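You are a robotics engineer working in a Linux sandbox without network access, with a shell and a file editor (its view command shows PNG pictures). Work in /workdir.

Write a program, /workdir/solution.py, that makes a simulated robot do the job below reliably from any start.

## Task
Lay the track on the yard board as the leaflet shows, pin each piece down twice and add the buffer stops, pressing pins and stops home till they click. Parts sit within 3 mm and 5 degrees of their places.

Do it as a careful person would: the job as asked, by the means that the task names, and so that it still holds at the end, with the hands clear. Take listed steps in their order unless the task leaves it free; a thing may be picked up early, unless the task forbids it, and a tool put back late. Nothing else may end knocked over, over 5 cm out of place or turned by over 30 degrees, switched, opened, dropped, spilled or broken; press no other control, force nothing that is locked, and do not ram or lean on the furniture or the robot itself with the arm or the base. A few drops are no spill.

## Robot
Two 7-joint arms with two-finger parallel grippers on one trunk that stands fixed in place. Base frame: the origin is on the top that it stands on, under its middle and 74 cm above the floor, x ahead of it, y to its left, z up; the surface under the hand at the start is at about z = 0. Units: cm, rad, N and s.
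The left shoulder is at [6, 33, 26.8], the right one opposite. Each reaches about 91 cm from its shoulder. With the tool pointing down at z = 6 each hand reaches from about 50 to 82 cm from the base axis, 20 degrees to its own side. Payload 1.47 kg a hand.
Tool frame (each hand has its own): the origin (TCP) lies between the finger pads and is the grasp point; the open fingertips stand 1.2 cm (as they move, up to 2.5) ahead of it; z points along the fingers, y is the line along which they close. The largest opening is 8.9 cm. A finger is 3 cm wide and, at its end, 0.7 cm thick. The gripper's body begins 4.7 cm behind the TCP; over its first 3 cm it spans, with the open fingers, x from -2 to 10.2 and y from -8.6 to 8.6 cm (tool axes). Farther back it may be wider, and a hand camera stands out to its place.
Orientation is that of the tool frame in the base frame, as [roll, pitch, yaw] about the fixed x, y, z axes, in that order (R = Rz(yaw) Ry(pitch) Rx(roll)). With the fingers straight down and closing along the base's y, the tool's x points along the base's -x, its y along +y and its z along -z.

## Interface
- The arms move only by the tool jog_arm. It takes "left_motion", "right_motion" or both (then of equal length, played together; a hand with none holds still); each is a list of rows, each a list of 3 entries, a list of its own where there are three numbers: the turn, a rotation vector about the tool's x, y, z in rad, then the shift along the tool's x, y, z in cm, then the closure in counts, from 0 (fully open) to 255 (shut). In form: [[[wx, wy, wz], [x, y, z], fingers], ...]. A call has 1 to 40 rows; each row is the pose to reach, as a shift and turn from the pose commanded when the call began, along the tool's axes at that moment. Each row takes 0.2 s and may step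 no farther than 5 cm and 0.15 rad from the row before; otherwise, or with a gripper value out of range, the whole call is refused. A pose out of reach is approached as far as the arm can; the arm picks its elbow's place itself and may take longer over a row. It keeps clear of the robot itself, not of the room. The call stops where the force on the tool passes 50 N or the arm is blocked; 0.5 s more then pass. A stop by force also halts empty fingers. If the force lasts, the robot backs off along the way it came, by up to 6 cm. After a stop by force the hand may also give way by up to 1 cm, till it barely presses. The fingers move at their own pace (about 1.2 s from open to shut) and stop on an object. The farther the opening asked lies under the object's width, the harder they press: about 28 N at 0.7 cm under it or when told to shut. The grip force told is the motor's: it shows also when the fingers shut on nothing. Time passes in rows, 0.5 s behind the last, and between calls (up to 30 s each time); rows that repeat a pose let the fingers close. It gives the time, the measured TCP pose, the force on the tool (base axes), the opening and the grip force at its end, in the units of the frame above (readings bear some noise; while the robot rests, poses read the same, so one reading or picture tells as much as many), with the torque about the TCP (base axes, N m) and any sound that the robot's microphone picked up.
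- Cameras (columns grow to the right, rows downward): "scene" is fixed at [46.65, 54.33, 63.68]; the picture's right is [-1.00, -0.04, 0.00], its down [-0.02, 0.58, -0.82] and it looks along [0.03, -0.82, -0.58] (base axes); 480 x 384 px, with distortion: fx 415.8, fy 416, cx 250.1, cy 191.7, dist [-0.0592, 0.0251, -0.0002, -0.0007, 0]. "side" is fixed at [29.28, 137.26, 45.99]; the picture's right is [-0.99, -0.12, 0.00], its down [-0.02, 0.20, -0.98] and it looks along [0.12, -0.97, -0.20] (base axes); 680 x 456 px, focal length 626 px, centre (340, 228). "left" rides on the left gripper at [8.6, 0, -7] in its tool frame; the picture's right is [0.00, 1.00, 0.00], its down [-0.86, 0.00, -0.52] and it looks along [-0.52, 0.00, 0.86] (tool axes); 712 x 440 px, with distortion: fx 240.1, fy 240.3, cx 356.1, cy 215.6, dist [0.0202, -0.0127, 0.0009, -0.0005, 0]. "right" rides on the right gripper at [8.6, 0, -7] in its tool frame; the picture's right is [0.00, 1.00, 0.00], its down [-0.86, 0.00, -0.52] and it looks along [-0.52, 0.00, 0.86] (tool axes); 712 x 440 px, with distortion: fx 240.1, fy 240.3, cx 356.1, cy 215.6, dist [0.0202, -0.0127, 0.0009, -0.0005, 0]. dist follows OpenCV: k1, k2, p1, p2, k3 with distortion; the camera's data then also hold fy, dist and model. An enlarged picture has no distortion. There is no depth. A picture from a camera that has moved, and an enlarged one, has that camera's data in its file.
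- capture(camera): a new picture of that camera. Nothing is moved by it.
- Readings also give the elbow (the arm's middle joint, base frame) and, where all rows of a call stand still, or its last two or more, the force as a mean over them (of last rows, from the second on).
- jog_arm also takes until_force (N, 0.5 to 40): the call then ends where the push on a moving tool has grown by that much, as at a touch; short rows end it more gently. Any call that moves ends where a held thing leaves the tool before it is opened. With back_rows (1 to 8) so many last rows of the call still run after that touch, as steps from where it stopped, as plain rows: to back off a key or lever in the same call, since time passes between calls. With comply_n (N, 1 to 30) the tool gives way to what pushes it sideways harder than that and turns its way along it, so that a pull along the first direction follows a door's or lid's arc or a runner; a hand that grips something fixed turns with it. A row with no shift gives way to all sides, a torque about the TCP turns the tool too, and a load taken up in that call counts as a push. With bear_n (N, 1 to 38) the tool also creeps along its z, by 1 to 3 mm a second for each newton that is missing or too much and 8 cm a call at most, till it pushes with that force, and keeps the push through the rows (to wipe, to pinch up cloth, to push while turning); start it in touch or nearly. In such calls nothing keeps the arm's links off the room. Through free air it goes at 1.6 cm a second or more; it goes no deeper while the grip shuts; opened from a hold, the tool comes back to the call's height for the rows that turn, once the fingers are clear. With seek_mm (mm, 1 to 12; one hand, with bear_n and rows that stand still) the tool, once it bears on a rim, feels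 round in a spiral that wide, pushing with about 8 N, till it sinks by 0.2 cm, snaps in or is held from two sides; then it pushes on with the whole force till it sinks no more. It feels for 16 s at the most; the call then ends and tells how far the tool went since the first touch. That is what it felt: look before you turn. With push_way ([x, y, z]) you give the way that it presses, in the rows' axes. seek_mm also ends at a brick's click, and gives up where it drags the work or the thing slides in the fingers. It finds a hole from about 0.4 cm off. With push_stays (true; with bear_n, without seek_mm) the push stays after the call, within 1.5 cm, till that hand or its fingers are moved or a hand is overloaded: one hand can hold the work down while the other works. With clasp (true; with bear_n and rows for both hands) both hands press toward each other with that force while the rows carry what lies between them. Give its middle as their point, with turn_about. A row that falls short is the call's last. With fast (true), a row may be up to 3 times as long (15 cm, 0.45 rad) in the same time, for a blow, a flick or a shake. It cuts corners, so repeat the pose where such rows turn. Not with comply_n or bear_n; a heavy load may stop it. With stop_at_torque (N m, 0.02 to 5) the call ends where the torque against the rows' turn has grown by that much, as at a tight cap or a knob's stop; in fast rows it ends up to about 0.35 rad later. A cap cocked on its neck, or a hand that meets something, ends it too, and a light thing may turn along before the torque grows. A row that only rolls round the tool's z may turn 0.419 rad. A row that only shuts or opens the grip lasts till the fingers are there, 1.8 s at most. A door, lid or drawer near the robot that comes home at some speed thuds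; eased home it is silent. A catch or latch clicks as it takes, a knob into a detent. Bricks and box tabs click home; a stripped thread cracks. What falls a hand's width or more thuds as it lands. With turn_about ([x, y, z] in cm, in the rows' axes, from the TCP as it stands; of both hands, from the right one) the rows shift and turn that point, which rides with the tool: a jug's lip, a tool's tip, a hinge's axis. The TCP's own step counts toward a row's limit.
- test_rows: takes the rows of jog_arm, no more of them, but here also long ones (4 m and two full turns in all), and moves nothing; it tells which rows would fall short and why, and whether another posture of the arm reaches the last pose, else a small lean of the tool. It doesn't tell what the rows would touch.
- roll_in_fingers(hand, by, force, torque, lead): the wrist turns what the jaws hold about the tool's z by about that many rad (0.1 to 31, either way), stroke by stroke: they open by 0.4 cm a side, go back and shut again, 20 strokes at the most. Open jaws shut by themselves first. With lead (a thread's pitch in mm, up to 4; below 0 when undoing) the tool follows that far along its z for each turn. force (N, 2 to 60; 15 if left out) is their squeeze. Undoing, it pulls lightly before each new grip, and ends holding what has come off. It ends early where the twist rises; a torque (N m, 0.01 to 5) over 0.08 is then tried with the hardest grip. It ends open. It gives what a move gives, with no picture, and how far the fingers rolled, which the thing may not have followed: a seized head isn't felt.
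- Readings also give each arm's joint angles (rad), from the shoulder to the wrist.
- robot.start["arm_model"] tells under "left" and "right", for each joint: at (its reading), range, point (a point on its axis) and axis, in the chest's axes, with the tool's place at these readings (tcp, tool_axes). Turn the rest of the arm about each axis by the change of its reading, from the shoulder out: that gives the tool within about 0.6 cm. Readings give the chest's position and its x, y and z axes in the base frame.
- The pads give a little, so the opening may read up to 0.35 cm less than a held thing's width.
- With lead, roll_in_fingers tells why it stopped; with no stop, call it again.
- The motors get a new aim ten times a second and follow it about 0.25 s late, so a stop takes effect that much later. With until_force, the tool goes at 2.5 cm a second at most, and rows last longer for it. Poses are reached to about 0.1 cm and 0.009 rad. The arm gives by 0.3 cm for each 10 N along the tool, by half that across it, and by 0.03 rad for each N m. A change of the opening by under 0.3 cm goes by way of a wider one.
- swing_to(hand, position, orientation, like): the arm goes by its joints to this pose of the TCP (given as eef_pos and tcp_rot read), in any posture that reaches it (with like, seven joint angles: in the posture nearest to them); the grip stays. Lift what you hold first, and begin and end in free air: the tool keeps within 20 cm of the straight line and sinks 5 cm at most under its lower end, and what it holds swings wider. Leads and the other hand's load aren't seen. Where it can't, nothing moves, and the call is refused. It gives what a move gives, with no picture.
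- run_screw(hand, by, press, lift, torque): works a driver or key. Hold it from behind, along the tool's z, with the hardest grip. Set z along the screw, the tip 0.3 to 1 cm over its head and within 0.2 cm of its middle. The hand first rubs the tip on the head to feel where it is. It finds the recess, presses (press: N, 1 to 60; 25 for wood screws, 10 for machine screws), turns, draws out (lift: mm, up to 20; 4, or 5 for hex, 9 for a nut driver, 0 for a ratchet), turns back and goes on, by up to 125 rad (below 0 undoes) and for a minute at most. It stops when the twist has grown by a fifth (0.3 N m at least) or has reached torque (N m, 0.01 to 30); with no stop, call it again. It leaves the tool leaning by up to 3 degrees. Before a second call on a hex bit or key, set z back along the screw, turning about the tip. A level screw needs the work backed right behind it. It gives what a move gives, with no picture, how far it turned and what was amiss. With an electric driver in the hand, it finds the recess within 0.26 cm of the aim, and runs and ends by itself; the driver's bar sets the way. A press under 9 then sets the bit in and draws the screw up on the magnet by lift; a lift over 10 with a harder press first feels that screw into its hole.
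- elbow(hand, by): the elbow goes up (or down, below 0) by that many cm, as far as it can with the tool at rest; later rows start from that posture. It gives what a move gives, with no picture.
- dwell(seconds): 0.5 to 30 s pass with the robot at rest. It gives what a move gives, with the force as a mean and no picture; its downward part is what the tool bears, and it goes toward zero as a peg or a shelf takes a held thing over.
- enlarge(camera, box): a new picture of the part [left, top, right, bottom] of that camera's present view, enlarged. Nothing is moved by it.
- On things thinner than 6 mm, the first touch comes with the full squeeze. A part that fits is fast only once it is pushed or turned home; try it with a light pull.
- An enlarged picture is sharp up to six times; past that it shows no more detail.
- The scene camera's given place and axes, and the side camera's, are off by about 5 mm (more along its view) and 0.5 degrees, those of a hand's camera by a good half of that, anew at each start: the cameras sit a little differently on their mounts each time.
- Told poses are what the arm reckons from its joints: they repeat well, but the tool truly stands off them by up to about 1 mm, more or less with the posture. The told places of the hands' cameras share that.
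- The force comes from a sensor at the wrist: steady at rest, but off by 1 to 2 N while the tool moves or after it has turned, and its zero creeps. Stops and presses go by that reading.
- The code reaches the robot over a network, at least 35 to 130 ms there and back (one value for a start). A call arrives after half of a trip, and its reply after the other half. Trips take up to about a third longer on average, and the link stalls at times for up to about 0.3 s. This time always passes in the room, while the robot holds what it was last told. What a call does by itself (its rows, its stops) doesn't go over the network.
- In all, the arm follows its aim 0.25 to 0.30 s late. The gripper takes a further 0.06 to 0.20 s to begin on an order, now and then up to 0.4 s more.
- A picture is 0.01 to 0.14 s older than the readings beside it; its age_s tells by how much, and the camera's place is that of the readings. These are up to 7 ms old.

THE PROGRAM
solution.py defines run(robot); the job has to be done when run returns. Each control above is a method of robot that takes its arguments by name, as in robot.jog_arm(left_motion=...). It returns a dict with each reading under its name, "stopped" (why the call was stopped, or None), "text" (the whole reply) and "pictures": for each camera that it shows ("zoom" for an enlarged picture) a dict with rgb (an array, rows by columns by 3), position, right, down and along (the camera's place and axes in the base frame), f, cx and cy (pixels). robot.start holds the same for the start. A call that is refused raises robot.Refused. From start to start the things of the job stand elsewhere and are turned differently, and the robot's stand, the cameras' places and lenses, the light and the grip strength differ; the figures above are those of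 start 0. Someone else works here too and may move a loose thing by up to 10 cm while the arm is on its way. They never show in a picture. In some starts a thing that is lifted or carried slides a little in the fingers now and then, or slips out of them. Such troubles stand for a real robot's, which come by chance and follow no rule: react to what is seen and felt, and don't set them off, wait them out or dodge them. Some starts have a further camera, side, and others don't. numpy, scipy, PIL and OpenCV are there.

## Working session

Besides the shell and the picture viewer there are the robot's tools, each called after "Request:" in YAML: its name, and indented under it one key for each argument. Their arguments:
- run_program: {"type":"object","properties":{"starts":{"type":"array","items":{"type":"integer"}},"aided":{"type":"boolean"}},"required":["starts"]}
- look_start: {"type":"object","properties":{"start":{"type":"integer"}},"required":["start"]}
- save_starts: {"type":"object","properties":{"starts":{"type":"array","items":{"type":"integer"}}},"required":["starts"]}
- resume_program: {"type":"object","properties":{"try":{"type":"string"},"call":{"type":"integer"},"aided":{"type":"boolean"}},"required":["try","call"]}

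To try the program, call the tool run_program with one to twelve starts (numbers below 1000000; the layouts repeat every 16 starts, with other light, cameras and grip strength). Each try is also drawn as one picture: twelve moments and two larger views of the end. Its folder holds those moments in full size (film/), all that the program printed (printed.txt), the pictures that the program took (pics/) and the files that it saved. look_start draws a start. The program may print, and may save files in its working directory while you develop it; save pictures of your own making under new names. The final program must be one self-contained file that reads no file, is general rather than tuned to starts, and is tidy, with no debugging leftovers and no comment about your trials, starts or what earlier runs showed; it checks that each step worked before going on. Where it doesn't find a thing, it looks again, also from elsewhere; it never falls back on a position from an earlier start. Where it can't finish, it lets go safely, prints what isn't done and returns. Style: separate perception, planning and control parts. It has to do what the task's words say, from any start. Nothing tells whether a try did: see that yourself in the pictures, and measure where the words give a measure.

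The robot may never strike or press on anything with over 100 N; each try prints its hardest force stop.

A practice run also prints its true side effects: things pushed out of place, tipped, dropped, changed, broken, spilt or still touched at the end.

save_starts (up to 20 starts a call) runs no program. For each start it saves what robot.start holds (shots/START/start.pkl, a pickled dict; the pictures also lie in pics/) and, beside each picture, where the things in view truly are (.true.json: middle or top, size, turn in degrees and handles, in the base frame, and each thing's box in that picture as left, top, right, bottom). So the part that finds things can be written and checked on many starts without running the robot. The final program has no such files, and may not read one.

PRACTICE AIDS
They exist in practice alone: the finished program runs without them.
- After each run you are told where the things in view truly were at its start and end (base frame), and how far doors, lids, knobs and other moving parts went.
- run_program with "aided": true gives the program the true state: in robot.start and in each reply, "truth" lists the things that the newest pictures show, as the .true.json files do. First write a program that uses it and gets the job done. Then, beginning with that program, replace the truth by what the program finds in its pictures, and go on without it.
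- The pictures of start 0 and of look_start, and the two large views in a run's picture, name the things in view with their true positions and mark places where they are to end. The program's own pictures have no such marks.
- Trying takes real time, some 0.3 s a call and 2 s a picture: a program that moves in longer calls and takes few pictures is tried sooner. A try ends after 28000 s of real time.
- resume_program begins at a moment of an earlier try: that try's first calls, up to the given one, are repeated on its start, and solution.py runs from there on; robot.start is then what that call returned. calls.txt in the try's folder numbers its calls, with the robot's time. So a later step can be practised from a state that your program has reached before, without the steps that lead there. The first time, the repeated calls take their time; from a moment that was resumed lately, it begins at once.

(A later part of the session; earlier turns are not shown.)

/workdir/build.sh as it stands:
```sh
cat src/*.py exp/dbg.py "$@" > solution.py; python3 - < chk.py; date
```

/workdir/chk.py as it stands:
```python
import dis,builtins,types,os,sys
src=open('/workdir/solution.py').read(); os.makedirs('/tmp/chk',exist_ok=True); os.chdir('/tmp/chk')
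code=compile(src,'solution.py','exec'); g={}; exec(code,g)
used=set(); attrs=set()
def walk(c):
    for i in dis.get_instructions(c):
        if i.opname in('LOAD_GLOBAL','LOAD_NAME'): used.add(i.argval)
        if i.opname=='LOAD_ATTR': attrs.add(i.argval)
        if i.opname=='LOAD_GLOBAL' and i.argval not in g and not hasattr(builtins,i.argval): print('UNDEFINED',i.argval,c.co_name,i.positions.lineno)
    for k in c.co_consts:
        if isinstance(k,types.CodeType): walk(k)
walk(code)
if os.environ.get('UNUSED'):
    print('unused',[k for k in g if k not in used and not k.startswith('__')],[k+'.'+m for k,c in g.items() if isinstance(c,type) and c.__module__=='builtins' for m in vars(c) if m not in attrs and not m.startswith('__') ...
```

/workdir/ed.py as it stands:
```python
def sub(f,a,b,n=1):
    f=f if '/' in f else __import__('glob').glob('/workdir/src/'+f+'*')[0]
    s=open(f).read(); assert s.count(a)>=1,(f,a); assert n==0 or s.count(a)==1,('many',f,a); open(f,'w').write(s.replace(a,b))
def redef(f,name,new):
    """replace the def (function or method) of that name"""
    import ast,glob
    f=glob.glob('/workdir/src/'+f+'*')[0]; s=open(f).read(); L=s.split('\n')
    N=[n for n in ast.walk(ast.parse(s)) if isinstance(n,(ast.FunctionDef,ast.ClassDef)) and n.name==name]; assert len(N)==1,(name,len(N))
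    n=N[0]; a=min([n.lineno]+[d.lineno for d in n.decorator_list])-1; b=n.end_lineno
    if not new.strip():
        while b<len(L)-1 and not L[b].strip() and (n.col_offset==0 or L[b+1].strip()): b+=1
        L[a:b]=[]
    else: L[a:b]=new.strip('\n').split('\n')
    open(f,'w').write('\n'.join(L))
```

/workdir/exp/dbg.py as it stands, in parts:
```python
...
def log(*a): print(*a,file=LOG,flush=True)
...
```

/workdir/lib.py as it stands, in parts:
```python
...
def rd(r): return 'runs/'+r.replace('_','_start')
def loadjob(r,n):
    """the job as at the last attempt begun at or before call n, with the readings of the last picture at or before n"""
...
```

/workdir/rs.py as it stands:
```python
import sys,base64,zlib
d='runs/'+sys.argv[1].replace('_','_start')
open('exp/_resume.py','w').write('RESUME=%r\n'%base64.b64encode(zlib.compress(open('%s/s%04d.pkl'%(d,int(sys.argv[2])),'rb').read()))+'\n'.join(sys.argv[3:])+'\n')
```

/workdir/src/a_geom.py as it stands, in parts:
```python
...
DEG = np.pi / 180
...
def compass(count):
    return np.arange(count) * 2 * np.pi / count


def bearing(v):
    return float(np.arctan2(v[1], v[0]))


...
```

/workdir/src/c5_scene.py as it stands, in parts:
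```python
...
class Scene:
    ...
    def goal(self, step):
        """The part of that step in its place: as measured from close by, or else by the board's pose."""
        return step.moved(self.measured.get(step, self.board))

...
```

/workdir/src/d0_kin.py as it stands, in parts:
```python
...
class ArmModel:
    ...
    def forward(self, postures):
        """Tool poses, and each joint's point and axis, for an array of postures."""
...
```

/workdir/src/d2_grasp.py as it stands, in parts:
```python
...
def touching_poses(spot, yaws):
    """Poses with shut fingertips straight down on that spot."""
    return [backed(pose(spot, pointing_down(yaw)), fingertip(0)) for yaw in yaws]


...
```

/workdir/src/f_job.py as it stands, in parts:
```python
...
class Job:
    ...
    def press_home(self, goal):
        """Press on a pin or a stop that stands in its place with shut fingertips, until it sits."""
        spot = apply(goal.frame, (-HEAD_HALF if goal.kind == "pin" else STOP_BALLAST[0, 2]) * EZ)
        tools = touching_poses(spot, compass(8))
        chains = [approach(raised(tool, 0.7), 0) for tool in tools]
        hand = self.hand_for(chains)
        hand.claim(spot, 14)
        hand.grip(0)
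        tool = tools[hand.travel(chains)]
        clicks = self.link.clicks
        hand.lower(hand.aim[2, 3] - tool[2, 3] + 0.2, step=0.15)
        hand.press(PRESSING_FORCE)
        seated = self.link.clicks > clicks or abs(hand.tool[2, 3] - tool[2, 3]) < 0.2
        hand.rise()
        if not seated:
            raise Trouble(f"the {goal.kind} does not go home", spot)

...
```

Request:
run_program:
  starts: [92,93,94,95,96,97,98,99,101,102,103,104]

```text
start 92: the program ran to its end; ended at 1367 s after 824 calls; force stops 0; side effects: none; picture: runs/049_start92/film.png
truly, at the start (base frame, cm): yard board middle [47.4, -41.7, 1.6], turned 135.0 degrees; ballasted track point middle [51.8, -20.9, 1.8], turned 135.0 degrees; ballasted straight track middle [85.4, -48.5, 1.8], turned 131.0 degrees; ballasted straight track middle [72.7, -33.8, 1.8], turned 131.0 degrees; ballasted curved track middle [67.4, -38.4, 1.8], turned 131.0 degrees; ballasted straight track middle [80.2, -53.1, 1.8], turned 131.0 degrees; push pin middle [47.6, -2.1, 0.6], turned 67.0 degrees; push pin middle [45.7, 0.1, 0.6], turned -64.0 degrees; push pin middle [49.5, -28.1, 1.2], turned 53.0 degrees; push pin middle [30.2, -4.3, 2.5], turned 18.0 degrees; push pin middle [21.1, -4.6, 0.6], turned -48.0 degrees; push pin middle [24.7, 6.1, 0.6], turned -10.0 degrees; push pin middle [48.3, -24.7, 1.2], turned -31.0 degrees; push pin middle [36.6, -13.9, 2.5], turned -117.0 degrees; push pin middle [39.1, -0.5, 1.5], turned 135.0 degrees; push pin middle [39.9, -3.4, 1.2], turned -11.0 degrees
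truly, at the end (base frame, cm): yard board middle [47.2, -41.8, 1.6], turned 135.0 degrees; ballasted track point middle [61.0, -52.8, 2.6], turned 135.0 degrees; ballasted straight track middle [33.7, -33.1, 2.6], turned -45.0 degrees; ballasted straight track middle [50.4, -40.1, 2.6], turned 135.0 degrees; ballasted curved track middle [46.6, -44.0, 2.6], turned 147.0 degrees; ballasted straight track middle [38.5, -28.3, 2.6], turned -45.0 degrees; push pin middle [46.2, -35.9, 3.1], turned 100.0 degrees; push pin middle [54.6, -44.3, 3.1], turned 75.0 degrees; push pin middle [51.7, -47.3, 3.1], turned 74.0 degrees; push pin middle [38.0, -37.2, 3.1], turned 112.0 degrees; push pin middle [66.5, -56.0, 3.1], turned 75.0 degrees; push pin middle [58.1, -47.7, 3.1], turned 81.0 degrees; push pin middle [42.7, -32.5, 3.1], turned -16.0 degrees; push pin middle [29.6, -28.9, 3.1], turned 108.0 degrees; push pin middle [34.3, -24.2, 3.1], turned 140.0 degrees; push pin middle [41.6, -40.7, 3.1], turned 16.0 degrees
Done.
824 calls 2 troubles

start 93: the program ran to its end; ended at 1462 s after 886 calls; force stops 0; side effects: none; picture: runs/049_start93/film.png
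truly, at the start (base frame, cm): yard board middle [43.9, -31.1, 1.6], turned 135.0 degrees; ballasted track point middle [48.2, -10.3, 1.8], turned 135.0 degrees; ballasted straight track middle [81.2, -36.9, 1.8], turned 137.0 degrees; ballasted straight track middle [67.0, -23.6, 1.8], turned 137.0 degrees; ballasted curved track middle [62.3, -28.8, 1.8], turned 137.0 degrees; ballasted straight track middle [76.5, -42.0, 1.8], turned 137.0 degrees; push pin middle [36.6, 15.9, 0.6], turned -162.0 degrees; push pin middle [42.1, 7.5, 0.6], turned -141.0 degrees; push pin middle [55.2, -4.5, 0.6], turned -174.0 degrees; push pin middle [62.3, -8.0, 0.6], turned -12.0 degrees; push pin middle [26.8, 15.6, 0.6], turned -66.0 degrees; push pin middle [20.2, 1.0, 0.6], turned 94.0 degrees; push pin middle [35.4, 5.5, 1.2], turned 178.0 degrees; push pin middle [22.7, 9.2, 0.6], turned -23.0 degrees; push pin middle [24.0, 14.8, 0.6], turned 42.0 degrees; push pin middle [52.8, -2.8, 0.6], turned -62.0 degrees
truly, at the end (base frame, cm): yard board middle [43.6, -31.3, 1.6], turned 136.0 degrees; ballasted track point middle [57.4, -42.3, 2.6], turned 136.0 degrees; ballasted straight track middle [30.0, -22.7, 2.6], turned -44.0 degrees; ballasted straight track middle [46.7, -29.7, 2.6], turned 136.0 degrees; ballasted curved track middle [43.0, -33.6, 2.6], turned 147.0 degrees; ballasted straight track middle [34.7, -18.0, 2.6], turned 136.0 degrees; push pin middle [50.9, -33.8, 3.1], turned -78.0 degrees; push pin middle [25.8, -18.6, 3.1], turned -18.0 degrees; push pin middle [48.0, -36.9, 3.1], turned 76.0 degrees; push pin middle [62.9, -45.4, 3.1], turned 72.0 degrees; push pin middle [38.9, -22.1, 3.1], turned -78.0 degrees; push pin middle [37.9,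 -30.3, 3.1], turned 15.0 degrees; push pin middle [34.3, -26.8, 3.1], turned -16.0 degrees; push pin middle [54.5, -37.2, 3.1], turned 106.0 degrees; push pin middle [42.5, -25.5, 3.1], turned 55.0 degrees; push pin middle [30.4, -13.8, 3.1], turned 105.0 degrees
Done.
885 calls 4 troubles

start 94: the program ran to its end; ended at 1170 s after 756 calls; force stops 0; side effects: none; picture: runs/049_start94/film.png
truly, at the start (base frame, cm): yard board middle [47.4, -41.7, 1.6], turned 135.0 degrees; ballasted track point middle [51.8, -20.9, 1.8], turned 135.0 degrees; ballasted straight track middle [85.2, -47.9, 1.8], turned 138.0 degrees; ballasted straight track middle [70.7, -35.1, 1.8], turned 138.0 degrees; ballasted curved track middle [66.1, -40.3, 1.8], turned 138.0 degrees; ballasted straight track middle [80.6, -53.2, 1.8], turned 138.0 degrees; push pin middle [29.2, -11.9, 0.6], turned -3.0 degrees; push pin middle [52.3, -32.6, 0.6], turned 38.0 degrees; push pin middle [20.1, -7.6, 0.6], turned 139.0 degrees; push pin middle [41.3, -17.9, 1.2], turned 88.0 degrees; push pin middle [53.8, -8.6, 0.6], turned 10.0 degrees; push pin middle [46.5, -3.7, 0.6], turned -53.0 degrees; push pin middle [41.9, -23.5, 0.6], turned -95.0 degrees; push pin middle [46.7, -23.1, 1.2], turned 155.0 degrees; push pin middle [51.0, -5.3, 0.6], turned 30.0 degrees; push pin middle [59.4, -16.3, 1.6], turned 132.0 degrees
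truly, at the end (base frame, cm): yard board middle [47.3, -41.7, 1.6], turned 135.0 degrees; ballasted track point middle [61.1, -52.8, 2.6], turned 135.0 degrees; ballasted straight track middle [33.9, -32.9, 2.6], turned -45.0 degrees; ballasted straight track middle [50.5, -40.0, 2.6], turned 135.0 degrees; ballasted curved track middle [46.7, -43.9, 2.6], turned 146.0 degrees; ballasted straight track middle [38.6, -28.2, 2.6], turned -45.0 degrees; push pin middle [42.8, -32.4, 3.1], turned 13.0 degrees; push pin middle [51.7, -47.3, 3.1], turned 74.0 degrees; push pin middle [66.5, -56.0, 3.1], turned 48.0 degrees; push pin middle [41.7, -40.6, 3.1], turned 16.0 degrees; push pin middle [46.3, -35.9, 3.1], turned 68.0 degrees; push pin middle [29.7, -28.8, 3.1], turned -2.0 degrees; push pin middle [38.1, -37.1, 3.1], turned 161.0 degrees; push pin middle [58.2, -47.7, 3.1], turned 75.0 degrees; push pin middle [54.7, -44.2, 3.1], turned 83.0 degrees; push pin middle [34.4, -24.0, 3.1], turned 13.0 degrees
Done.
752 calls 0 troubles

start 95: the program ran to its end; ended at 1041 s after 680 calls; force stops 0; side effects: none; picture: runs/049_start95/film.png
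truly, at the start (base frame, cm): yard board middle [47.0, -41.6, 1.6], turned -43.0 degrees; ballasted track point middle [48.3, -17.4, 1.8], turned 135.0 degrees; ballasted straight track middle [82.4, -45.3, 1.8], turned 134.0 degrees; ballasted straight track middle [68.9, -31.3, 1.8], turned 134.0 degrees; ballasted curved track middle [63.9, -36.1, 1.8], turned 134.0 degrees; ballasted straight track middle [77.3, -50.1, 1.8], turned 134.0 degrees; push pin middle [24.9, -11.0, 0.6], turned 34.0 degrees; push pin middle [28.9, 12.6, 0.6], turned 64.0 degrees; push pin middle [32.0, 4.4, 1.2], turned -60.0 degrees; push pin middle [24.0, 9.6, 0.6], turned -60.0 degrees; push pin middle [16.4, -6.0, 0.6], turned 19.0 degrees; push pin middle [18.8, 0.9, 0.6], turned 33.0 degrees; push pin middle [53.2, -30.9, 0.6], turned -155.0 degrees; push pin middle [28.2, -14.2, 0.6], turned 76.0 degrees; push pin middle [37.9, 4.5, 0.6], turned 58.0 degrees; push pin middle [18.0, -14.3, 0.6], turned -85.0 degrees
truly, at the end (base frame, cm): yard board middle [46.7, -41.6, 1.6], turned -43.0 degrees; ballasted track point middle [32.7, -31.0, 2.6], turned -43.0 degrees; ballasted straight track middle [60.5, -49.8, 2.6], turned 137.0 degrees; ballasted straight track middle [43.6, -43.4, 2.6], turned 137.0 degrees; ballasted curved track middle [47.3, -39.3, 2.6], turned -32.0 degrees; ballasted straight track middle [55.9, -54.7, 2.6], turned 137.0 degrees; push pin middle [39.3, -39.4, 3.1], turned 18.0 degrees; push pin middle [51.6, -50.8, 3.1], turned 77.0 degrees; push pin middle [60.2, -58.8, 3.1], turned 45.0 degrees; push pin middle [35.7, -36.0, 3.1], turned -17.0 degrees; push pin middle [52.4, -42.5, 3.1], turned 89.0 degrees; push pin middle [42.1, -36.2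, 3.1], turned 62.0 degrees; push pin middle [64.8, -53.9, 3.1], turned 37.0 degrees; push pin middle [48.0, -47.4, 3.1], turned 79.0 degrees; push pin middle [56.1, -45.9, 3.1], turned 43.0 degrees; push pin middle [27.0, -28.0, 3.1], turned -19.0 degrees
Done.
679 calls 0 troubles

start 96: the program ran to its end; ended at 1342 s after 809 calls; force stops 0; side effects: none; picture: runs/049_start96/film.png
truly, at the start (base frame, cm): yard board middle [47.4, -41.7, 1.6], turned 135.0 degrees; ballasted track point middle [51.8, -20.9, 1.8], turned 135.0 degrees; ballasted straight track middle [83.7, -49.1, 1.8], turned 134.0 degrees; ballasted straight track middle [70.1, -35.2, 1.8], turned 134.0 degrees; ballasted curved track middle [65.1, -40.1, 1.8], turned 134.0 degrees; ballasted straight track middle [78.7, -54.0, 1.8], turned 134.0 degrees; push pin middle [17.7, -7.6, 0.6], turned -118.0 degrees; push pin middle [27.0, -3.3, 0.6], turned -128.0 degrees; push pin middle [41.4, -3.1, 1.2], turned 147.0 degrees; push pin middle [28.8, 7.6, 0.6], turned 78.0 degrees; push pin middle [42.8, 1.2, 0.6], turned -20.0 degrees; push pin middle [60.0, -15.0, 0.6], turned -55.0 degrees; push pin middle [30.7, -13.1, 0.6], turned 147.0 degrees; push pin middle [45.7, -26.2, 1.6], turned 5.0 degrees; push pin middle [54.6, -31.5, 1.2], turned -177.0 degrees; push pin middle [45.8, -9.1, 1.2], turned 0.0 degrees
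truly, at the end (base frame, cm): yard board middle [47.1, -41.8, 1.6], turned 136.0 degrees; ballasted track point middle [60.9, -52.8, 2.6], turned 136.0 degrees; ballasted straight track middle [33.5, -33.2, 2.6], turned -44.0 degrees; ballasted straight track middle [50.2, -40.1, 2.6], turned 136.0 degrees; ballasted curved track middle [46.5, -44.1, 2.6], turned 147.0 degrees; ballasted straight track middle [38.2, -28.5, 2.6], turned -44.0 degrees; push pin middle [66.4, -56.0, 3.1], turned 75.0 degrees; push pin middle [29.4, -29.1, 3.1], turned -18.0 degrees; push pin middle [54.5, -44.3, 3.1], turned 105.0 degrees; push pin middle [46.0, -36.0, 3.1], turned 85.0 degrees; push pin middle [58.0, -47.7, 3.1], turned 46.0 degrees; push pin middle [41.4, -40.8, 3.1], turned 34.0 degrees; push pin middle [42.5, -32.6, 3.1], turned 26.0 degrees; push pin middle [37.8, -37.3, 3.1], turned 109.0 degrees; push pin middle [34.1, -24.3, 3.1], turned 52.0 degrees; push pin middle [51.6, -47.4, 3.1], turned 43.0 degrees
Done.
809 calls 2 troubles

start 97: the program ran to its end; ended at 1176 s after 759 calls; force stops 0; side effects: none; picture: runs/049_start97/film.png
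truly, at the start (base frame, cm): yard board middle [36.8, -31.1, 1.6], turned 135.0 degrees; ballasted track point middle [41.2, -10.3, 1.8], turned 135.0 degrees; ballasted straight track middle [74.7, -36.7, 1.8], turned 132.0 degrees; ballasted straight track middle [61.6, -22.4, 1.8], turned 132.0 degrees; ballasted curved track middle [56.4, -27.1, 1.8], turned 132.0 degrees; ballasted straight track middle [69.5, -41.4, 1.8], turned 132.0 degrees; push pin middle [37.8, -14.7, 1.2], turned 155.0 degrees; push pin middle [19.9, 14.6, 0.6], turned 79.0 degrees; push pin middle [49.1, -6.3, 0.6], turned -122.0 degrees; push pin middle [16.0, 11.5, 0.6], turned 109.0 degrees; push pin middle [44.8, -2.2, 0.6], turned -121.0 degrees; push pin middle [24.5, 14.4, 1.2], turned -38.0 degrees; push pin middle [19.4, 18.9, 0.6], turned 164.0 degrees; push pin middle [42.0, 1.7, 1.6], turned 152.0 degrees; push pin middle [10.1, 0.7, 0.6], turned -156.0 degrees; push pin middle [44.1, 0.9, 0.6], turned 167.0 degrees
truly, at the end (base frame, cm): yard board middle [36.5, -31.3, 1.6], turned 136.0 degrees; ballasted track point middle [50.3, -42.3, 2.6], turned 136.0 degrees; ballasted straight track middle [22.9, -22.7, 2.6], turned -44.0 degrees; ballasted straight track middle [39.6, -29.7, 2.6], turned 136.0 degrees; ballasted curved track middle [35.9, -33.6, 2.6], turned 147.0 degrees; ballasted straight track middle [27.6, -18.0, 2.6], turned 136.0 degrees; push pin middle [55.8, -45.4, 3.1], turned 81.0 degrees; push pin middle [35.4, -25.5, 3.1], turned 97.0 degrees; push pin middle [30.8, -30.3, 3.1], turned -107.0 degrees; push pin middle [43.8, -33.8, 3.1], turned 12.0 degrees; push pin middle [23.4, -13.8, 3.1], turned 77.0 degrees; push pin middle [47.4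, -37.2, 3.1], turned 73.0 degrees; push pin middle [31.8, -22.1, 3.1], turned 13.0 degrees; push pin middle [18.7, -18.6, 3.1], turned -74.0 degrees; push pin middle [41.0, -36.9, 3.1], turned 13.0 degrees; push pin middle [27.2, -26.8, 3.1], turned 15.0 degrees
Done.
730 calls 2 troubles

start 98: the program ran to its end; ended at 1781 s after 1200 calls; force stops 0; side effects: none; picture: runs/049_start98/film.png
truly, at the start (base frame, cm): yard board middle [47.4, -41.7, 1.6], turned 135.0 degrees; ballasted track point middle [51.8, -20.9, 1.8], turned 135.0 degrees; ballasted straight track middle [84.7, -49.0, 1.8], turned 137.0 degrees; ballasted straight track middle [70.7, -35.6, 1.8], turned 137.0 degrees; ballasted curved track middle [65.8, -40.7, 1.8], turned 137.0 degrees; ballasted straight track middle [79.9, -54.0, 1.8], turned 137.0 degrees; push pin middle [32.9, 8.7, 0.6], turned -14.0 degrees; push pin middle [15.0, -5.8, 0.6], turned -120.0 degrees; push pin middle [54.5, -10.7, 0.6], turned -3.0 degrees; push pin middle [20.0, -19.9, 0.6], turned -101.0 degrees; push pin middle [25.8, -12.8, 0.6], turned -117.0 degrees; push pin middle [28.1, -9.7, 0.6], turned -167.0 degrees; push pin middle [59.4, -20.3, 1.2], turned 56.0 degrees; push pin middle [61.5, -27.3, 0.6], turned -117.0 degrees; push pin middle [28.5, 6.0, 0.6], turned -114.0 degrees; push pin middle [21.6, -9.4, 0.6], turned -65.0 degrees
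truly, at the end (base frame, cm): yard board middle [47.0, -41.5, 1.6], turned 135.0 degrees; ballasted track point middle [60.7, -52.6, 2.6], turned 135.0 degrees; ballasted straight track middle [33.4, -32.8, 2.6], turned -45.0 degrees; ballasted straight track middle [50.1, -39.9, 2.6], turned 136.0 degrees; ballasted curved track middle [46.3, -43.8, 2.6], turned 146.0 degrees; ballasted straight track middle [38.2, -28.1, 2.6], turned -45.0 degrees; push pin middle [66.2, -55.8, 3.1], turned 44.0 degrees; push pin middle [34.0, -23.9, 3.1], turned 14.0 degrees; push pin middle [45.9, -35.7, 3.2], turned 65.0 degrees; push pin middle [51.4, -47.1, 3.1], turned 85.0 degrees; push pin middle [57.8, -47.5, 3.1], turned 77.0 degrees; push pin middle [42.4, -32.3, 3.1], turned -22.0 degrees; push pin middle [37.7, -37.0, 3.1], turned -19.0 degrees; push pin middle [29.3, -28.7, 3.1], turned -32.0 degrees; push pin middle [41.3, -40.4, 3.1], turned -20.0 degrees; push pin middle [54.3, -44.0, 3.1], turned 163.0 degrees
halted
1200 calls 12 troubles

start 99: the program ran to its end; ended at 1413 s after 899 calls; force stops 0; side effects: none; picture: runs/049_start99/film.png
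truly, at the start (base frame, cm): yard board middle [43.9, -31.1, 1.6], turned 135.0 degrees; ballasted track point middle [48.2, -10.3, 1.8], turned 135.0 degrees; ballasted straight track middle [82.6, -37.2, 1.8], turned 139.0 degrees; ballasted straight track middle [67.9, -24.6, 1.8], turned 139.0 degrees; ballasted curved track middle [63.3, -29.9, 1.8], turned 139.0 degrees; ballasted straight track middle [78.0, -42.5, 1.8], turned 139.0 degrees; push pin middle [19.6, 1.0, 0.6], turned -175.0 degrees; push pin middle [31.6, 7.5, 1.2], turned 44.0 degrees; push pin middle [25.5, 0.2, 0.6], turned 91.0 degrees; push pin middle [42.0, 10.2, 0.6], turned 150.0 degrees; push pin middle [16.8, 9.7, 0.6], turned 156.0 degrees; push pin middle [60.0, -6.6, 0.6], turned 113.0 degrees; push pin middle [30.8, 12.0, 1.2], turned 118.0 degrees; push pin middle [16.2, -8.5, 0.6], turned -136.0 degrees; push pin middle [19.6, 12.2, 0.6], turned 3.0 degrees; push pin middle [37.7, 2.8, 1.2], turned -172.0 degrees
truly, at the end (base frame, cm): yard board middle [43.3, -31.2, 1.6], turned 136.0 degrees; ballasted track point middle [57.2, -42.1, 2.6], turned 136.0 degrees; ballasted straight track middle [29.7, -22.6, 2.6], turned -44.0 degrees; ballasted straight track middle [46.4, -29.5, 2.6], turned 136.0 degrees; ballasted curved track middle [42.7, -33.4, 2.6], turned 147.0 degrees; ballasted straight track middle [34.5, -17.8, 2.6], turned 136.0 degrees; push pin middle [54.2, -37.1, 3.1], turned 73.0 degrees; push pin middle [25.5, -18.5, 3.1], turned 15.0 degrees; push pin middle [42.2, -25.4, 3.1], turned 47.0 degrees; push pin middle [47.8, -36.7, 3.1], turned -106.0 degrees; push pin middle [30.2, -13.7, 3.1], turned -82.0 degrees; push pin middle [50.7, -33.6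, 3.1], turned -164.0 degrees; push pin middle [34.0, -26.7, 3.1], turned 15.0 degrees; push pin middle [62.7, -45.3, 3.1], turned 74.0 degrees; push pin middle [38.7, -22.0, 3.1], turned 49.0 degrees; push pin middle [37.6, -30.2, 3.1], turned -17.0 degrees
Done.
899 calls 6 troubles

start 101: the program ran to its end; ended at 1208 s after 741 calls; force stops 0; side effects: none; picture: runs/049_start101/film.png
truly, at the start (base frame, cm): yard board middle [47.4, -41.7, 1.6], turned 135.0 degrees; ballasted track point middle [51.8, -20.9, 1.8], turned 135.0 degrees; ballasted straight track middle [85.3, -47.9, 1.8], turned 132.0 degrees; ballasted straight track middle [72.3, -33.5, 1.8], turned 132.0 degrees; ballasted curved track middle [67.1, -38.2, 1.8], turned 132.0 degrees; ballasted straight track middle [80.1, -52.6, 1.8], turned 132.0 degrees; push pin middle [44.5, -25.5, 0.6], turned 59.0 degrees; push pin middle [32.7, 3.7, 0.6], turned -16.0 degrees; push pin middle [42.8, 1.7, 0.6], turned 16.0 degrees; push pin middle [50.8, -27.8, 1.2], turned -161.0 degrees; push pin middle [27.5, -13.6, 0.6], turned 144.0 degrees; push pin middle [52.9, -7.2, 0.6], turned -120.0 degrees; push pin middle [36.9, -3.3, 1.2], turned 45.0 degrees; push pin middle [41.1, -20.0, 0.7], turned -46.0 degrees; push pin middle [37.1, -13.4, 2.5], turned 153.0 degrees; push pin middle [20.3, -9.5, 0.6], turned 104.0 degrees
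truly, at the end (base frame, cm): yard board middle [47.2, -41.7, 1.6], turned 135.0 degrees; ballasted track point middle [61.0, -52.8, 2.6], turned 135.0 degrees; ballasted straight track middle [33.8, -33.0, 2.6], turned -45.0 degrees; ballasted straight track middle [50.4, -40.1, 2.6], turned 135.0 degrees; ballasted curved track middle [46.6, -44.0, 2.6], turned 147.0 degrees; ballasted straight track middle [38.5, -28.3, 2.6], turned -45.0 degrees; push pin middle [38.0, -37.2, 3.1], turned -165.0 degrees; push pin middle [42.7, -32.4, 3.1], turned 11.0 degrees; push pin middle [46.2, -35.9, 3.1], turned 71.0 degrees; push pin middle [51.7, -47.3, 3.1], turned 83.0 degrees; push pin middle [58.1, -47.7, 3.1], turned 47.0 degrees; push pin middle [66.5, -56.0, 3.1], turned 46.0 degrees; push pin middle [34.3, -24.1, 3.1], turned 4.0 degrees; push pin middle [41.6, -40.6, 3.1], turned 49.0 degrees; push pin middle [29.6, -28.8, 3.1], turned -76.0 degrees; push pin middle [54.6, -44.2, 3.1], turned 46.0 degrees
Done.
741 calls 0 troubles

start 102: the program ran to its end; ended at 1081 s after 720 calls; force stops 0; side effects: none; picture: runs/049_start102/film.png
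truly, at the start (base frame, cm): yard board middle [43.9, -31.1, 1.6], turned 135.0 degrees; ballasted track point middle [48.2, -10.3, 1.8], turned 135.0 degrees; ballasted straight track middle [80.5, -37.7, 1.8], turned 133.0 degrees; ballasted straight track middle [67.1, -23.7, 1.8], turned 133.0 degrees; ballasted curved track middle [62.1, -28.5, 1.8], turned 133.0 degrees; ballasted straight track middle [75.4, -42.6, 1.8], turned 133.0 degrees; push pin middle [54.8, -1.5, 0.6], turned -144.0 degrees; push pin middle [27.9, -1.7, 0.6], turned -154.0 degrees; push pin middle [39.6, 0.8, 1.2], turned 71.0 degrees; push pin middle [17.6, 7.4, 0.6], turned 24.0 degrees; push pin middle [22.1, -4.6, 0.6], turned 178.0 degrees; push pin middle [35.9, 8.4, 1.7], turned -107.0 degrees; push pin middle [33.1, 6.5, 1.2], turned 41.0 degrees; push pin middle [55.9, -8.0, 1.2], turned -23.0 degrees; push pin middle [44.2, 9.1, 0.6], turned -123.0 degrees; push pin middle [27.8, 15.3, 0.6], turned 118.0 degrees
truly, at the end (base frame, cm): yard board middle [43.4, -31.3, 1.6], turned 136.0 degrees; ballasted track point middle [57.3, -42.3, 2.6], turned 136.0 degrees; ballasted straight track middle [29.9, -22.8, 2.6], turned -44.0 degrees; ballasted straight track middle [46.6, -29.6, 2.6], turned 136.0 degrees; ballasted curved track middle [42.9, -33.6, 2.6], turned 147.0 degrees; ballasted straight track middle [34.5, -18.0, 2.6], turned 136.0 degrees; push pin middle [50.8, -33.7, 3.1], turned 75.0 degrees; push pin middle [30.3, -13.9, 3.1], turned 10.0 degrees; push pin middle [34.1, -26.9, 3.1], turned -19.0 degrees; push pin middle [47.9, -36.9, 3.1], turned 108.0 degrees; push pin middle [42.3, -25.5, 3.1], turned 58.0 degrees; push pin middle [62.9, -45.4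, 3.1], turned 76.0 degrees; push pin middle [25.6, -18.6, 3.1], turned -16.0 degrees; push pin middle [38.8, -22.1, 3.1], turned 4.0 degrees; push pin middle [54.4, -37.2, 3.1], turned 74.0 degrees; push pin middle [37.8, -30.3, 3.1], turned 17.0 degrees
Done.
718 calls 1 troubles

start 103: the program ran to its end; ended at 1259 s after 780 calls; force stops 0; side effects: none; picture: runs/049_start103/film.png
truly, at the start (base frame, cm): yard board middle [47.4, -41.7, 1.6], turned 135.0 degrees; ballasted track point middle [51.8, -20.9, 1.8], turned 135.0 degrees; ballasted straight track middle [84.5, -49.1, 1.8], turned 131.0 degrees; ballasted straight track middle [71.9, -34.4, 1.8], turned 131.0 degrees; ballasted curved track middle [66.6, -38.9, 1.8], turned 131.0 degrees; ballasted straight track middle [79.2, -53.7, 1.8], turned 131.0 degrees; push pin middle [35.5, -15.4, 0.6], turned 30.0 degrees; push pin middle [60.6, -19.8, 1.2], turned -53.0 degrees; push pin middle [31.9, -13.2, 0.6], turned -135.0 degrees; push pin middle [47.4, -23.9, 1.2], turned 91.0 degrees; push pin middle [16.2, 0.1, 0.6], turned -127.0 degrees; push pin middle [18.9, -15.1, 0.6], turned 64.0 degrees; push pin middle [26.9, -3.5, 0.6], turned -122.0 degrees; push pin middle [48.5, -6.6, 0.6], turned 142.0 degrees; push pin middle [26.5, -14.9, 0.6], turned -20.0 degrees; push pin middle [14.2, -10.6, 0.6], turned -86.0 degrees
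truly, at the end (base frame, cm): yard board middle [47.3, -41.7, 1.6], turned 135.0 degrees; ballasted track point middle [61.0, -52.9, 2.6], turned 135.0 degrees; ballasted straight track middle [33.8, -33.0, 2.6], turned -44.0 degrees; ballasted straight track middle [50.5, -40.1, 2.6], turned 135.0 degrees; ballasted curved track middle [46.6, -44.0, 2.6], turned 146.0 degrees; ballasted straight track middle [38.5, -28.3, 2.6], turned -45.0 degrees; push pin middle [29.6, -28.8, 3.1], turned -27.0 degrees; push pin middle [41.6, -40.6, 3.1], turned 25.0 degrees; push pin middle [38.0, -37.1, 3.1], turned 69.0 degrees; push pin middle [54.6, -44.2, 3.1], turned 74.0 degrees; push pin middle [66.5, -56.0, 3.1], turned 77.0 degrees; push pin middle [58.1, -47.7, 3.1], turned 78.0 degrees; push pin middle [51.7, -47.3, 3.1], turned 85.0 degrees; push pin middle [34.3, -24.1, 3.1], turned -44.0 degrees; push pin middle [46.2, -35.9, 3.1], turned 107.0 degrees; push pin middle [42.7, -32.4, 3.1], turned -19.0 degrees
Done.
780 calls 0 troubles

start 104: the program ran to its end; ended at 1132 s after 711 calls; force stops 0; side effects: none; picture: runs/049_start104/film.png
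truly, at the start (base frame, cm): yard board middle [43.9, -31.1, 1.6], turned 135.0 degrees; ballasted track point middle [48.2, -10.3, 1.8], turned 135.0 degrees; ballasted straight track middle [81.2, -37.9, 1.8], turned 135.0 degrees; ballasted straight track middle [67.5, -24.2, 1.8], turned 135.0 degrees; ballasted curved track middle [62.5, -29.1, 1.8], turned 135.0 degrees; ballasted straight track middle [76.2, -42.8, 1.8], turned 135.0 degrees; push pin middle [50.2, -2.3, 1.2], turned -101.0 degrees; push pin middle [57.5, -17.2, 0.6], turned -47.0 degrees; push pin middle [16.5, 2.0, 0.6], turned -45.0 degrees; push pin middle [18.3, -11.1, 0.6], turned -29.0 degrees; push pin middle [10.9, -2.0, 0.6], turned 174.0 degrees; push pin middle [22.8, -1.0, 0.6], turned 24.0 degrees; push pin middle [43.7, 7.2, 0.6], turned 77.0 degrees; push pin middle [43.9, -13.7, 1.2], turned 166.0 degrees; push pin middle [37.7, 1.4, 1.2], turned 69.0 degrees; push pin middle [24.3, 11.7, 0.6], turned -22.0 degrees
truly, at the end (base frame, cm): yard board middle [43.5, -31.2, 1.6], turned 136.0 degrees; ballasted track point middle [57.3, -42.2, 2.6], turned 136.0 degrees; ballasted straight track middle [29.9, -22.6, 2.6], turned -44.0 degrees; ballasted straight track middle [46.6, -29.6, 2.6], turned 135.0 degrees; ballasted curved track middle [42.8, -33.5, 2.6], turned 147.0 degrees; ballasted straight track middle [34.6, -17.9, 2.6], turned 136.0 degrees; push pin middle [62.8, -45.4, 3.1], turned 105.0 degrees; push pin middle [25.7, -18.5, 3.1], turned -19.0 degrees; push pin middle [42.4, -25.4, 3.1], turned 47.0 degrees; push pin middle [30.4, -13.7, 3.1], turned 4.0 degrees; push pin middle [47.9, -36.8, 3.1], turned 73.0 degrees; push pin middle [38.9, -22.0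, 3.1], turned 48.0 degrees; push pin middle [37.8, -30.2, 3.1], turned -19.0 degrees; push pin middle [54.4, -37.1, 3.1], turned 109.0 degrees; push pin middle [34.2, -26.7, 3.1], turned -75.0 degrees; push pin middle [50.8, -33.7, 3.1], turned 108.0 degrees
Done.
711 calls 0 troubles
```

```bash
cd /workdir; cat > snd <<'E'
#!/bin/bash
for d in runs/$1_*; do echo -n "${d##*start}: "; grep -o "heard: [a-z, ]*" $d/log.txt | sed 's/heard: //' | sort | uniq -c | tr -s ' \n' ' '; echo -n " | "; done; echo
E
chmod +x snd; ./snd 049; for d in runs/049_*; do grep -H '^!!' $d/log.txt | sed 's/runs.049_start//; s/.log.txt:!!//; s/the //g' | cut -c1-110; done
```

```text
101:  12 snap  | 102:  12 snap  | 103:  12 snap  | 104:  12 snap  | 92:  12 snap  | 93:  12 snap  | 94:  12 snap  | 95:  12 snap  | 96:  12 snap  | 97:  12 snap  | 98:  4 pop 16 snap  | 99:  2 pop 14 snap  | 
102 646 push_in stop does not find its hole
92 384 pick left hand lost pin
92 748 attempt stop has slid in fingers
93 222 set_piece right hand lost curve
93 267 observe right hand did not get there: out of reach
93 428 pick left hand lost pin
93 696 pick left hand lost pin
96 420 pick left hand lost pin
96 681 find_held_pin pin does not sit well in fingers
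97 667 observe right arm finds no clear way
97 672 observe right arm finds no clear way
98 89 hand_over left hand lost pin
98 141 pick pin has been moved
98 348 set_piece right hand lost straight
98 373 pick right hand lost straight
98 570 pick left hand lost pin
98 879 press_home stop does not go home
98 891 press_home stop does not go home
98 903 press_home stop does not go home
98 962 attempt stop has slid in fingers
98 990 attempt stop has slid in fingers
98 1054 press_home stop does not go home
98 1139 attempt stop has slid in fingers
99 79 pick left hand lost pin
99 172 set_piece right hand lost straight
99 425 find_held_pin pin does not sit well in fingers
99 622 find_held_pin pin does not sit well in fingers
99 646 find_held_pin pin does not sit well in fingers
99 803 press_home stop does not go home
```

```bash
cd /workdir && cat > jg <<'E'
#!/bin/bash
W=260 ./lg $1 $2 $3 | grep -E "^# .*jog|> pick|!!|> push_in|> press_h" | grep -vE " (1[0-9]|2[0-9])\.[0-9]* *\] F" | sed -E 's/stopped in row ([0-9]+)[^[]*/STOP /; s/np.float64//g; s/ jog / /' | cut -c1-120
E
chmod +x jg; grep -E "pop|snap" runs/049_start98/log.txt | tail -10 | awk '{print $2,$NF}' | tr '\n' ' '; echo; grep -E "pop|snap" runs/049_start99/log.txt | tail -6 | awk '{print $2,$NF}' | tr '\n' ' '; echo; ./jg 049_98 822 880
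```

```text
805 snap'] 865 snap'] 866 pop'] 867 snap'] 930 pop'] 1014 pop'] 1040 snap'] 1080 pop'] 1115 snap'] 1191 snap'] 
762 snap'] 788 snap'] 789 pop'] 822 pop'] 856 snap'] 882 snap'] 
# 823 r t1186 [ 24.6  -27.86   6.3 ] F [0.1 0.1 0.1] w 3.91 uf  
# 825 r t1189 [ 24.57 -27.88   3.53] F [ 0.2 -0.2 -0.1] w 3.91 uf  
# 826 r t1191 [ 24.58 -27.87   3.53] F [ 0.2 -0.3 -0.1] w 2.68   
# 827 r t1193 [ 24.59 -27.81   9.87] F [ 0.3 -0.2 -0.6] w 2.68   
# 830 r t1200 [ 50.27 -12.94   4.27] F [-0.1  0.   0. ] w 2.68 uf  
# 831 r t1202 [ 50.25 -12.97   3.26] F [0. 0. 0.] w 2.68 uf  
# 832 r t1204 [ 50.25 -12.96   3.25] F [0.1 0.1 0.2] w 3.84   
# 833 r t1205 [ 50.28 -13.     9.06] F [ 0.   0.2 -0.3] w 3.84   
> pick  Way(1.7 stop(50.12,-11.86,2.00|15,0) left [('fit', 4.6, 0.6)])
# 846 l t1226 [ 50.7  -11.72   5.6 ] F [-0.2  0.1 -0.1] w 4.6 uf  
# 848 l t1229 [ 50.67 -11.72   3.44] F [0.1 0.  0. ] w 4.6 uf  
# 849 l t1230 [ 50.68 -11.71   3.44] F [0.3 0.3 0.2] w 3.19   
# 850 l t1232 [ 50.72 -11.65   9.73] F [0.3 0.  0.1] w 3.19   
# 854 l t1237 [26.88 -2.72  6.27] F [-0.1 -0.1 -0.1] w 3.19 uf  
> push_in  left  0.25
# 855 l t1238 [26.87 -2.73  5.86] F [-0.1 -0.1 -0.2] w 3.19   
# 856 l t1240 [27.03 -2.77  5.55] F [0.  0.4 0.6] w 3.19 uf STOP 
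# 857 l t1241 [27.05 -2.77  5.54] F [-0.1  0.4  1.5] w 3.19 uf STOP 
# 858 l t1242 [27.01 -2.73  5.92] F [ 0.2 -0.1  0.1] w 3.19   
# 859 l t1243 [26.68 -2.72  5.81] F [-0.1  0.1 -0.2] w 3.19   
# 860 l t1244 [26.75 -2.74  5.56] F [0.1 0.1 0.4] w 3.19 uf STOP 
# 861 l t1246 [26.72 -2.74  5.56] F [-0.3  0.4  1.3] w 3.19 uf STOP 
# 862 l t1246 [26.74 -2.73  5.9 ] F [0.3 0.1 0.4] w 3.19   
# 863 l t1247 [27.19 -2.72  5.83] F [ 0.2  0.2 -0.1] w 3.19   
# 864 l t1248 [27.23 -2.79  5.51] F [0.1 0.1 0. ] w 3.19 uf STOP 
# 865 l t1251 [27.18 -2.94  4.95] F [ 2.5 -1.4 -0.8] w 3.19 uf STOP ['heard: snap']
# 866 l t1251 [27.22 -2.91  4.94] F [ 1.9 -0.9  1.3] w 3.19   ['heard: pop']
# 867 l t1253 [27.32 -2.86  4.83] F [-0.1  0.2  0. ] w 4.41   ['heard: snap']
# 868 l t1254 [27.34 -2.88  8.58] F [-0.2  0.1 -0.3] w 4.41   
> press_home  pin(21.75,-2.58,3.80|0,-90)
# 872 r t1264 [21.73 -2.63  7.13] F [-0.3  0.   0.6] w 0.0 uf STOP 
# 873 r t1266 [21.74 -2.56  7.06] F [-1.4  0.   2.3] w 0.0 uf STOP 
# 874 r t1268 [21.76 -2.58  8.59] F [ 0.2  0.2 -0.3] w 0.0   
> press_home  stop(26.25,3.93,3.50|1,0)
# 875 r t1269 [21.77 -2.59  8.58] F [ 0.   0.2 -0.3] w 0.0   
# 877 r t1274 [26.25  3.91  6.77] F [-0.1 -0.1  0.3] w 0.0 uf STOP 
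# 878 r t1276 [26.25  3.97  6.78] F [-1.5  0.4  2.4] w 0.0 uf STOP 
# 879 r t1277 [26.21  3.98  8.58] F [0. 0. 0.] w 0.0   
!! 879 press_home the stop does not go home
```

```bash
cd /workdir && ./jg 049_98 1034 1055; echo; ./jg 049_98 1110 1119;  echo; ./jg 049_98 1186 1195; echo; ./jg 049_99 783 804; python3 - <<'E'
from lib import *
for r in ('049_98','049_99'):
    J=loadjob(r,900); L=open(rd(r)+'/log.txt').read().split('\n')
    S={int(l.split()[0]):l.split() for l in open(rd(r)+'/swings.txt')}
    for i,l in enumerate(L):
        if l.startswith('> press_home  stop'):
            seg=[x for x in L[i:i+12] if x.startswith('#')]; sw=[x for x in seg if ' swi ' in x and 'uf' not in ' '.join(seg[:seg.index(x)])][-1]; w=S[int(sw.split()[1])]
            T=getattr(J,w[1]).planner.model.forward(np.array(w[-7:],float))[0][0]
            print(r,sw.split()[1],w[1],round(bearing(T[:3,0]@J.scene.board[:3,:3])/DEG),[x[:50] for x in seg if 'uf' in x][1])
E
```

```text
# 1034 l t1525 [27.07  4.19  5.85] F [ 0.2  0.1 -0.4] w 3.19   
# 1035 l t1526 [27.23  4.14  5.35] F [0.  0.2 0.8] w 3.19 uf STOP 
# 1036 l t1528 [27.21  4.11  5.34] F [0.  0.5 1. ] w 3.19 uf STOP 
# 1037 l t1529 [27.22  4.1   5.72] F [-0.1  0.3 -0.4] w 3.19   
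# 1038 l t1530 [27.01  3.76  5.86] F [-0.3  0.  -0.2] w 3.19   
# 1039 l t1532 [27.22  3.62  4.88] F [ 0.5 -1.3  0.1] w 3.19 uf STOP 
# 1040 l t1534 [27.2   3.6   4.77] F [ 2.  -5.  -1.4] w 3.19 uf STOP ['heard: snap']
# 1041 l t1534 [27.2   3.6   4.77] F [ 1.9 -1.7  1.7] w 3.19   
# 1042 l t1536 [27.19  3.6   4.65] F [-0.1  0.2 -0.2] w 4.41   
# 1043 l t1537 [27.26  3.63  8.52] F [ 0.1  0.4 -0.5] w 4.41   
> press_home  pin(21.84,-2.54,3.80|0,-90)
# 1047 r t1547 [21.79 -2.54  7.08] F [-0.1  0.   0.7] w 0.0 uf STOP 
# 1048 r t1549 [21.83 -2.5   7.06] F [-1.4  0.3  2.9] w 0.0 uf STOP 
# 1049 r t1550 [21.77 -2.49  8.56] F [-0.2  0.3 -0.1] w 0.0   
> press_home  stop(26.34,3.97,3.50|1,0)
# 1050 r t1551 [21.78 -2.49  8.55] F [-0.3  0.3  0.1] w 0.0   
# 1052 r t1556 [26.3   3.96  6.78] F [0.  0.  0.4] w 0.0 uf STOP 
# 1053 r t1559 [26.36  4.04  6.76] F [-0.7  0.4  1.5] w 0.0 uf STOP 
# 1054 r t1560 [26.34  4.02  8.63] F [ 0.1  0.1 -0.1] w 0.0   
!! 1054 press_home the stop does not go home

# 1112 l t1648 [27.11  3.8   6.23] F [-0.1 -0.2 -0.1] w 3.19 uf  
> push_in  left  0.25
# 1113 l t1648 [27.1   3.83  5.87] F [ 0.  -0.1 -0.2] w 3.19   
# 1114 l t1650 [27.25  3.66  5.35] F [ 0.6  0.  -0.4] w 3.19 uf STOP 
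# 1115 l t1652 [27.22  3.59  4.97] F [ 2.6 -1.3 -0.8] w 3.19 uf STOP ['heard: snap']
# 1116 l t1653 [27.22  3.59  4.97] F [2.4 0.6 1.8] w 3.19   
# 1117 l t1654 [27.31  3.65  4.85] F [-0.1 -0.1  0. ] w 4.41   
# 1118 l t1656 [27.28  3.67  8.54] F [ 0.   0.  -0.5] w 4.41   

# 1186 l t1754 [27.35 -2.65  5.54] F [ 0.  -0.3  0.5] w 3.19 uf STOP 
# 1187 l t1755 [27.41 -2.67  5.91] F [ 0.2  0.  -0.5] w 3.19   
# 1188 l t1756 [27.28 -3.08  5.89] F [-0.2  0.  -0.1] w 3.19   
# 1189 l t1758 [27.32 -3.08  5.48] F [ 1.4 -1.8 -1. ] w 3.19 uf STOP 
# 1190 l t1759 [27.38 -3.11  5.24] F [ 2.2 -3.6 -0.4] w 3.19 uf STOP 
# 1191 l t1762 [27.42 -3.11  5.09] F [ 2.4 -4.3 -1.7] w 3.19 uf STOP ['heard: snap']
# 1192 l t1763 [27.38 -3.11  5.1 ] F [ 1.8 -0.6  1.7] w 3.19   
# 1193 l t1764 [27.42 -3.11  4.95] F [-0.1  0.  -0.3] w 4.41   
# 1194 l t1765 [27.33 -3.09  8.63] F [ 0.   0.  -0.4] w 4.41   

# 785 r t1210 [26.28 -2.84  6.69] F [0.1 0.1 0. ] w 3.2 uf  
> push_in  right  0.25
# 786 r t1211 [26.28 -2.87  6.41] F [ 0.3 -0.1  0.2] w 3.2   
# 787 r t1213 [26.29 -2.7   6.  ] F [0.5 0.6 0.3] w 3.2 uf STOP 
# 788 r t1215 [26.4  -2.36  5.45] F [ 1.5  4.3 -1.4] w 3.2 uf STOP ['heard: snap']
# 789 r t1216 [26.37 -2.34  5.44] F [0.  1.2 0.8] w 3.2   ['heard: pop']
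# 790 r t1217 [26.27 -2.43  5.45] F [0.2 0.3 0.1] w 4.39   
# 791 r t1218 [26.38 -2.37  8.74] F [ 0.3  0.3 -0.3] w 4.39   
> press_home  pin(21.55,-2.93,3.80|0,-90)
# 792 r t1220 [26.38 -2.38  8.72] F [ 0.3  0.2 -0.1] w 0.0   
# 794 r t1226 [21.55 -2.98  7.09] F [-0.1 -0.1  0.2] w 0.0 uf STOP 
# 795 r t1228 [21.55 -2.85  7.02] F [-1.2 -0.7  2.6] w 0.0 uf STOP 
# 796 r t1229 [21.56 -2.9   8.58] F [0.  0.  0.2] w 0.0   
> press_home  stop(26.20,3.83,3.50|1,0)
# 797 r t1230 [21.56 -2.9   8.56] F [ 0.3 -0.2  0.4] w 0.0   
# 801 r t1240 [26.23  3.82  6.76] F [-0.1  0.2  1.2] w 0.0 uf STOP 
# 802 r t1242 [26.23  3.86  6.76] F [-0.7  0.2  2. ] w 0.0 uf STOP 
# 803 r t1243 [26.15  3.88  8.61] F [-0.1  0.1 -0.3] w 0.0   
!! 803 press_home the stop does not go home
049_98 876 right 134 # 878 jog r t1276 [26.25  3.97  6.78] F [-1.5  0.4
049_98 888 right 135 # 890 jog r t1299 [26.26  3.92  6.8 ] F [-0.6  0.4
049_98 900 right 134 # 902 jog r t1323 [26.23  4.    6.77] F [0.  0.1 0
049_98 1051 right 134 # 1053 jog r t1559 [26.36  4.04  6.76] F [-0.7  0.
049_99 800 right 44 # 802 jog r t1242 [26.23  3.86  6.76] F [-0.7  0.2
```

```bash
cd /workdir && python3 - <<'E'
from ed import *
sub('f_','tools = touching_poses(spot, compass(8))','tools = touching_poses(spot, bearing(goal.frame[:3, 1]) + compass(8 if goal.kind == "pin" else 2))')
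E
grep STEP runs/049_start99/log.txt | tail -9 | tr '\n' ';'; python3 rs.py 049_99 796 "MAXCALL=850"; sh build.sh exp/_resume.py
```

```text
STEP 14 call 703;STEP 15 call 739;STEP 16 call 765;STEP 10 call 791;STEP 15 call 796;STEP 15 call 807;STEP 14 call 829;STEP 15 call 835;STEP 16 call 859;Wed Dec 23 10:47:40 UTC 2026
```

Request:
resume_program:
  try: "049_start99"
  call: 796

```text
start 99: the program ran to its end; ended at 1292 s after 23 calls; force stops 0; side effects: none; picture: runs/050_start99/film.png
truly, at the start (base frame, cm): yard board middle [43.9, -31.1, 1.6], turned 135.0 degrees; ballasted track point middle [48.2, -10.3, 1.8], turned 135.0 degrees; ballasted straight track middle [82.6, -37.2, 1.8], turned 139.0 degrees; ballasted straight track middle [67.9, -24.6, 1.8], turned 139.0 degrees; ballasted curved track middle [63.3, -29.9, 1.8], turned 139.0 degrees; ballasted straight track middle [78.0, -42.5, 1.8], turned 139.0 degrees; push pin middle [19.6, 1.0, 0.6], turned -175.0 degrees; push pin middle [31.6, 7.5, 1.2], turned 44.0 degrees; push pin middle [25.5, 0.2, 0.6], turned 91.0 degrees; push pin middle [42.0, 10.2, 0.6], turned 150.0 degrees; push pin middle [16.8, 9.7, 0.6], turned 156.0 degrees; push pin middle [60.0, -6.6, 0.6], turned 113.0 degrees; push pin middle [30.8, 12.0, 1.2], turned 118.0 degrees; push pin middle [16.2, -8.5, 0.6], turned -136.0 degrees; push pin middle [19.6, 12.2, 0.6], turned 3.0 degrees; push pin middle [37.7, 2.8, 1.2], turned -172.0 degrees
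truly, at the end (base frame, cm): yard board middle [43.4, -31.4, 1.6], turned 136.0 degrees; ballasted track point middle [57.3, -42.3, 2.6], turned 136.0 degrees; ballasted straight track middle [29.8, -22.8, 2.6], turned -44.0 degrees; ballasted straight track middle [46.5, -29.6, 2.6], turned 136.0 degrees; ballasted curved track middle [42.8, -33.6, 2.6], turned 147.0 degrees; ballasted straight track middle [34.5, -18.0, 2.6], turned 136.0 degrees; push pin middle [54.3, -37.2, 3.1], turned 74.0 degrees; push pin middle [25.6, -18.7, 3.1], turned 15.0 degrees; push pin middle [42.3, -25.5, 3.1], turned 47.0 degrees; push pin middle [47.9, -36.9, 3.1], turned -106.0 degrees; push pin middle [30.2, -13.9, 3.1], turned -82.0 degrees; push pin middle [50.8, -33.8, 3.1], turned -164.0 degrees; push pin middle [34.1, -26.9, 3.1], turned 15.0 degrees; push pin middle [62.8, -45.4, 3.1], turned 74.0 degrees; push pin middle [38.7, -22.1, 3.1], turned 50.0 degrees; push pin middle [37.7, -30.3, 3.1], turned -17.0 degrees
Done.
819 calls 0 troubles
```

```bash
cd /workdir && ./jg 050_99 796 850
```

```text
# 797 r t1230 [21.49 -3.38  8.57] F [ 0.2 -0.2  0.5] w 0.0   
# 799 r t1237 [26.18  3.35  6.18] F [0.  0.  0.5] w 0.0 uf STOP 
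# 800 r t1239 [26.19  3.38  6.18] F [-0.2 -0.7  0.5] w 0.0 uf STOP 
# 801 r t1240 [26.15  3.38  8.7 ] F [0.  0.1 0.3] w 0.0   
> press_home  stop(26.20,-3.33,3.50|0,0)
# 802 r t1241 [26.17  3.38  8.68] F [-0.1 -0.1  0.1] w 0.0   
# 804 r t1246 [26.21 -3.34  6.18] F [-0.6  0.2  2.6] w 0.0 uf  ['heard: snap']
# 805 r t1248 [26.2  -3.29  6.17] F [-0.5 -0.7  1.2] w 0.0 uf STOP 
# 806 r t1249 [26.2  -3.35  8.62] F [-0.6 -0.8  0.1] w 0.0   
```

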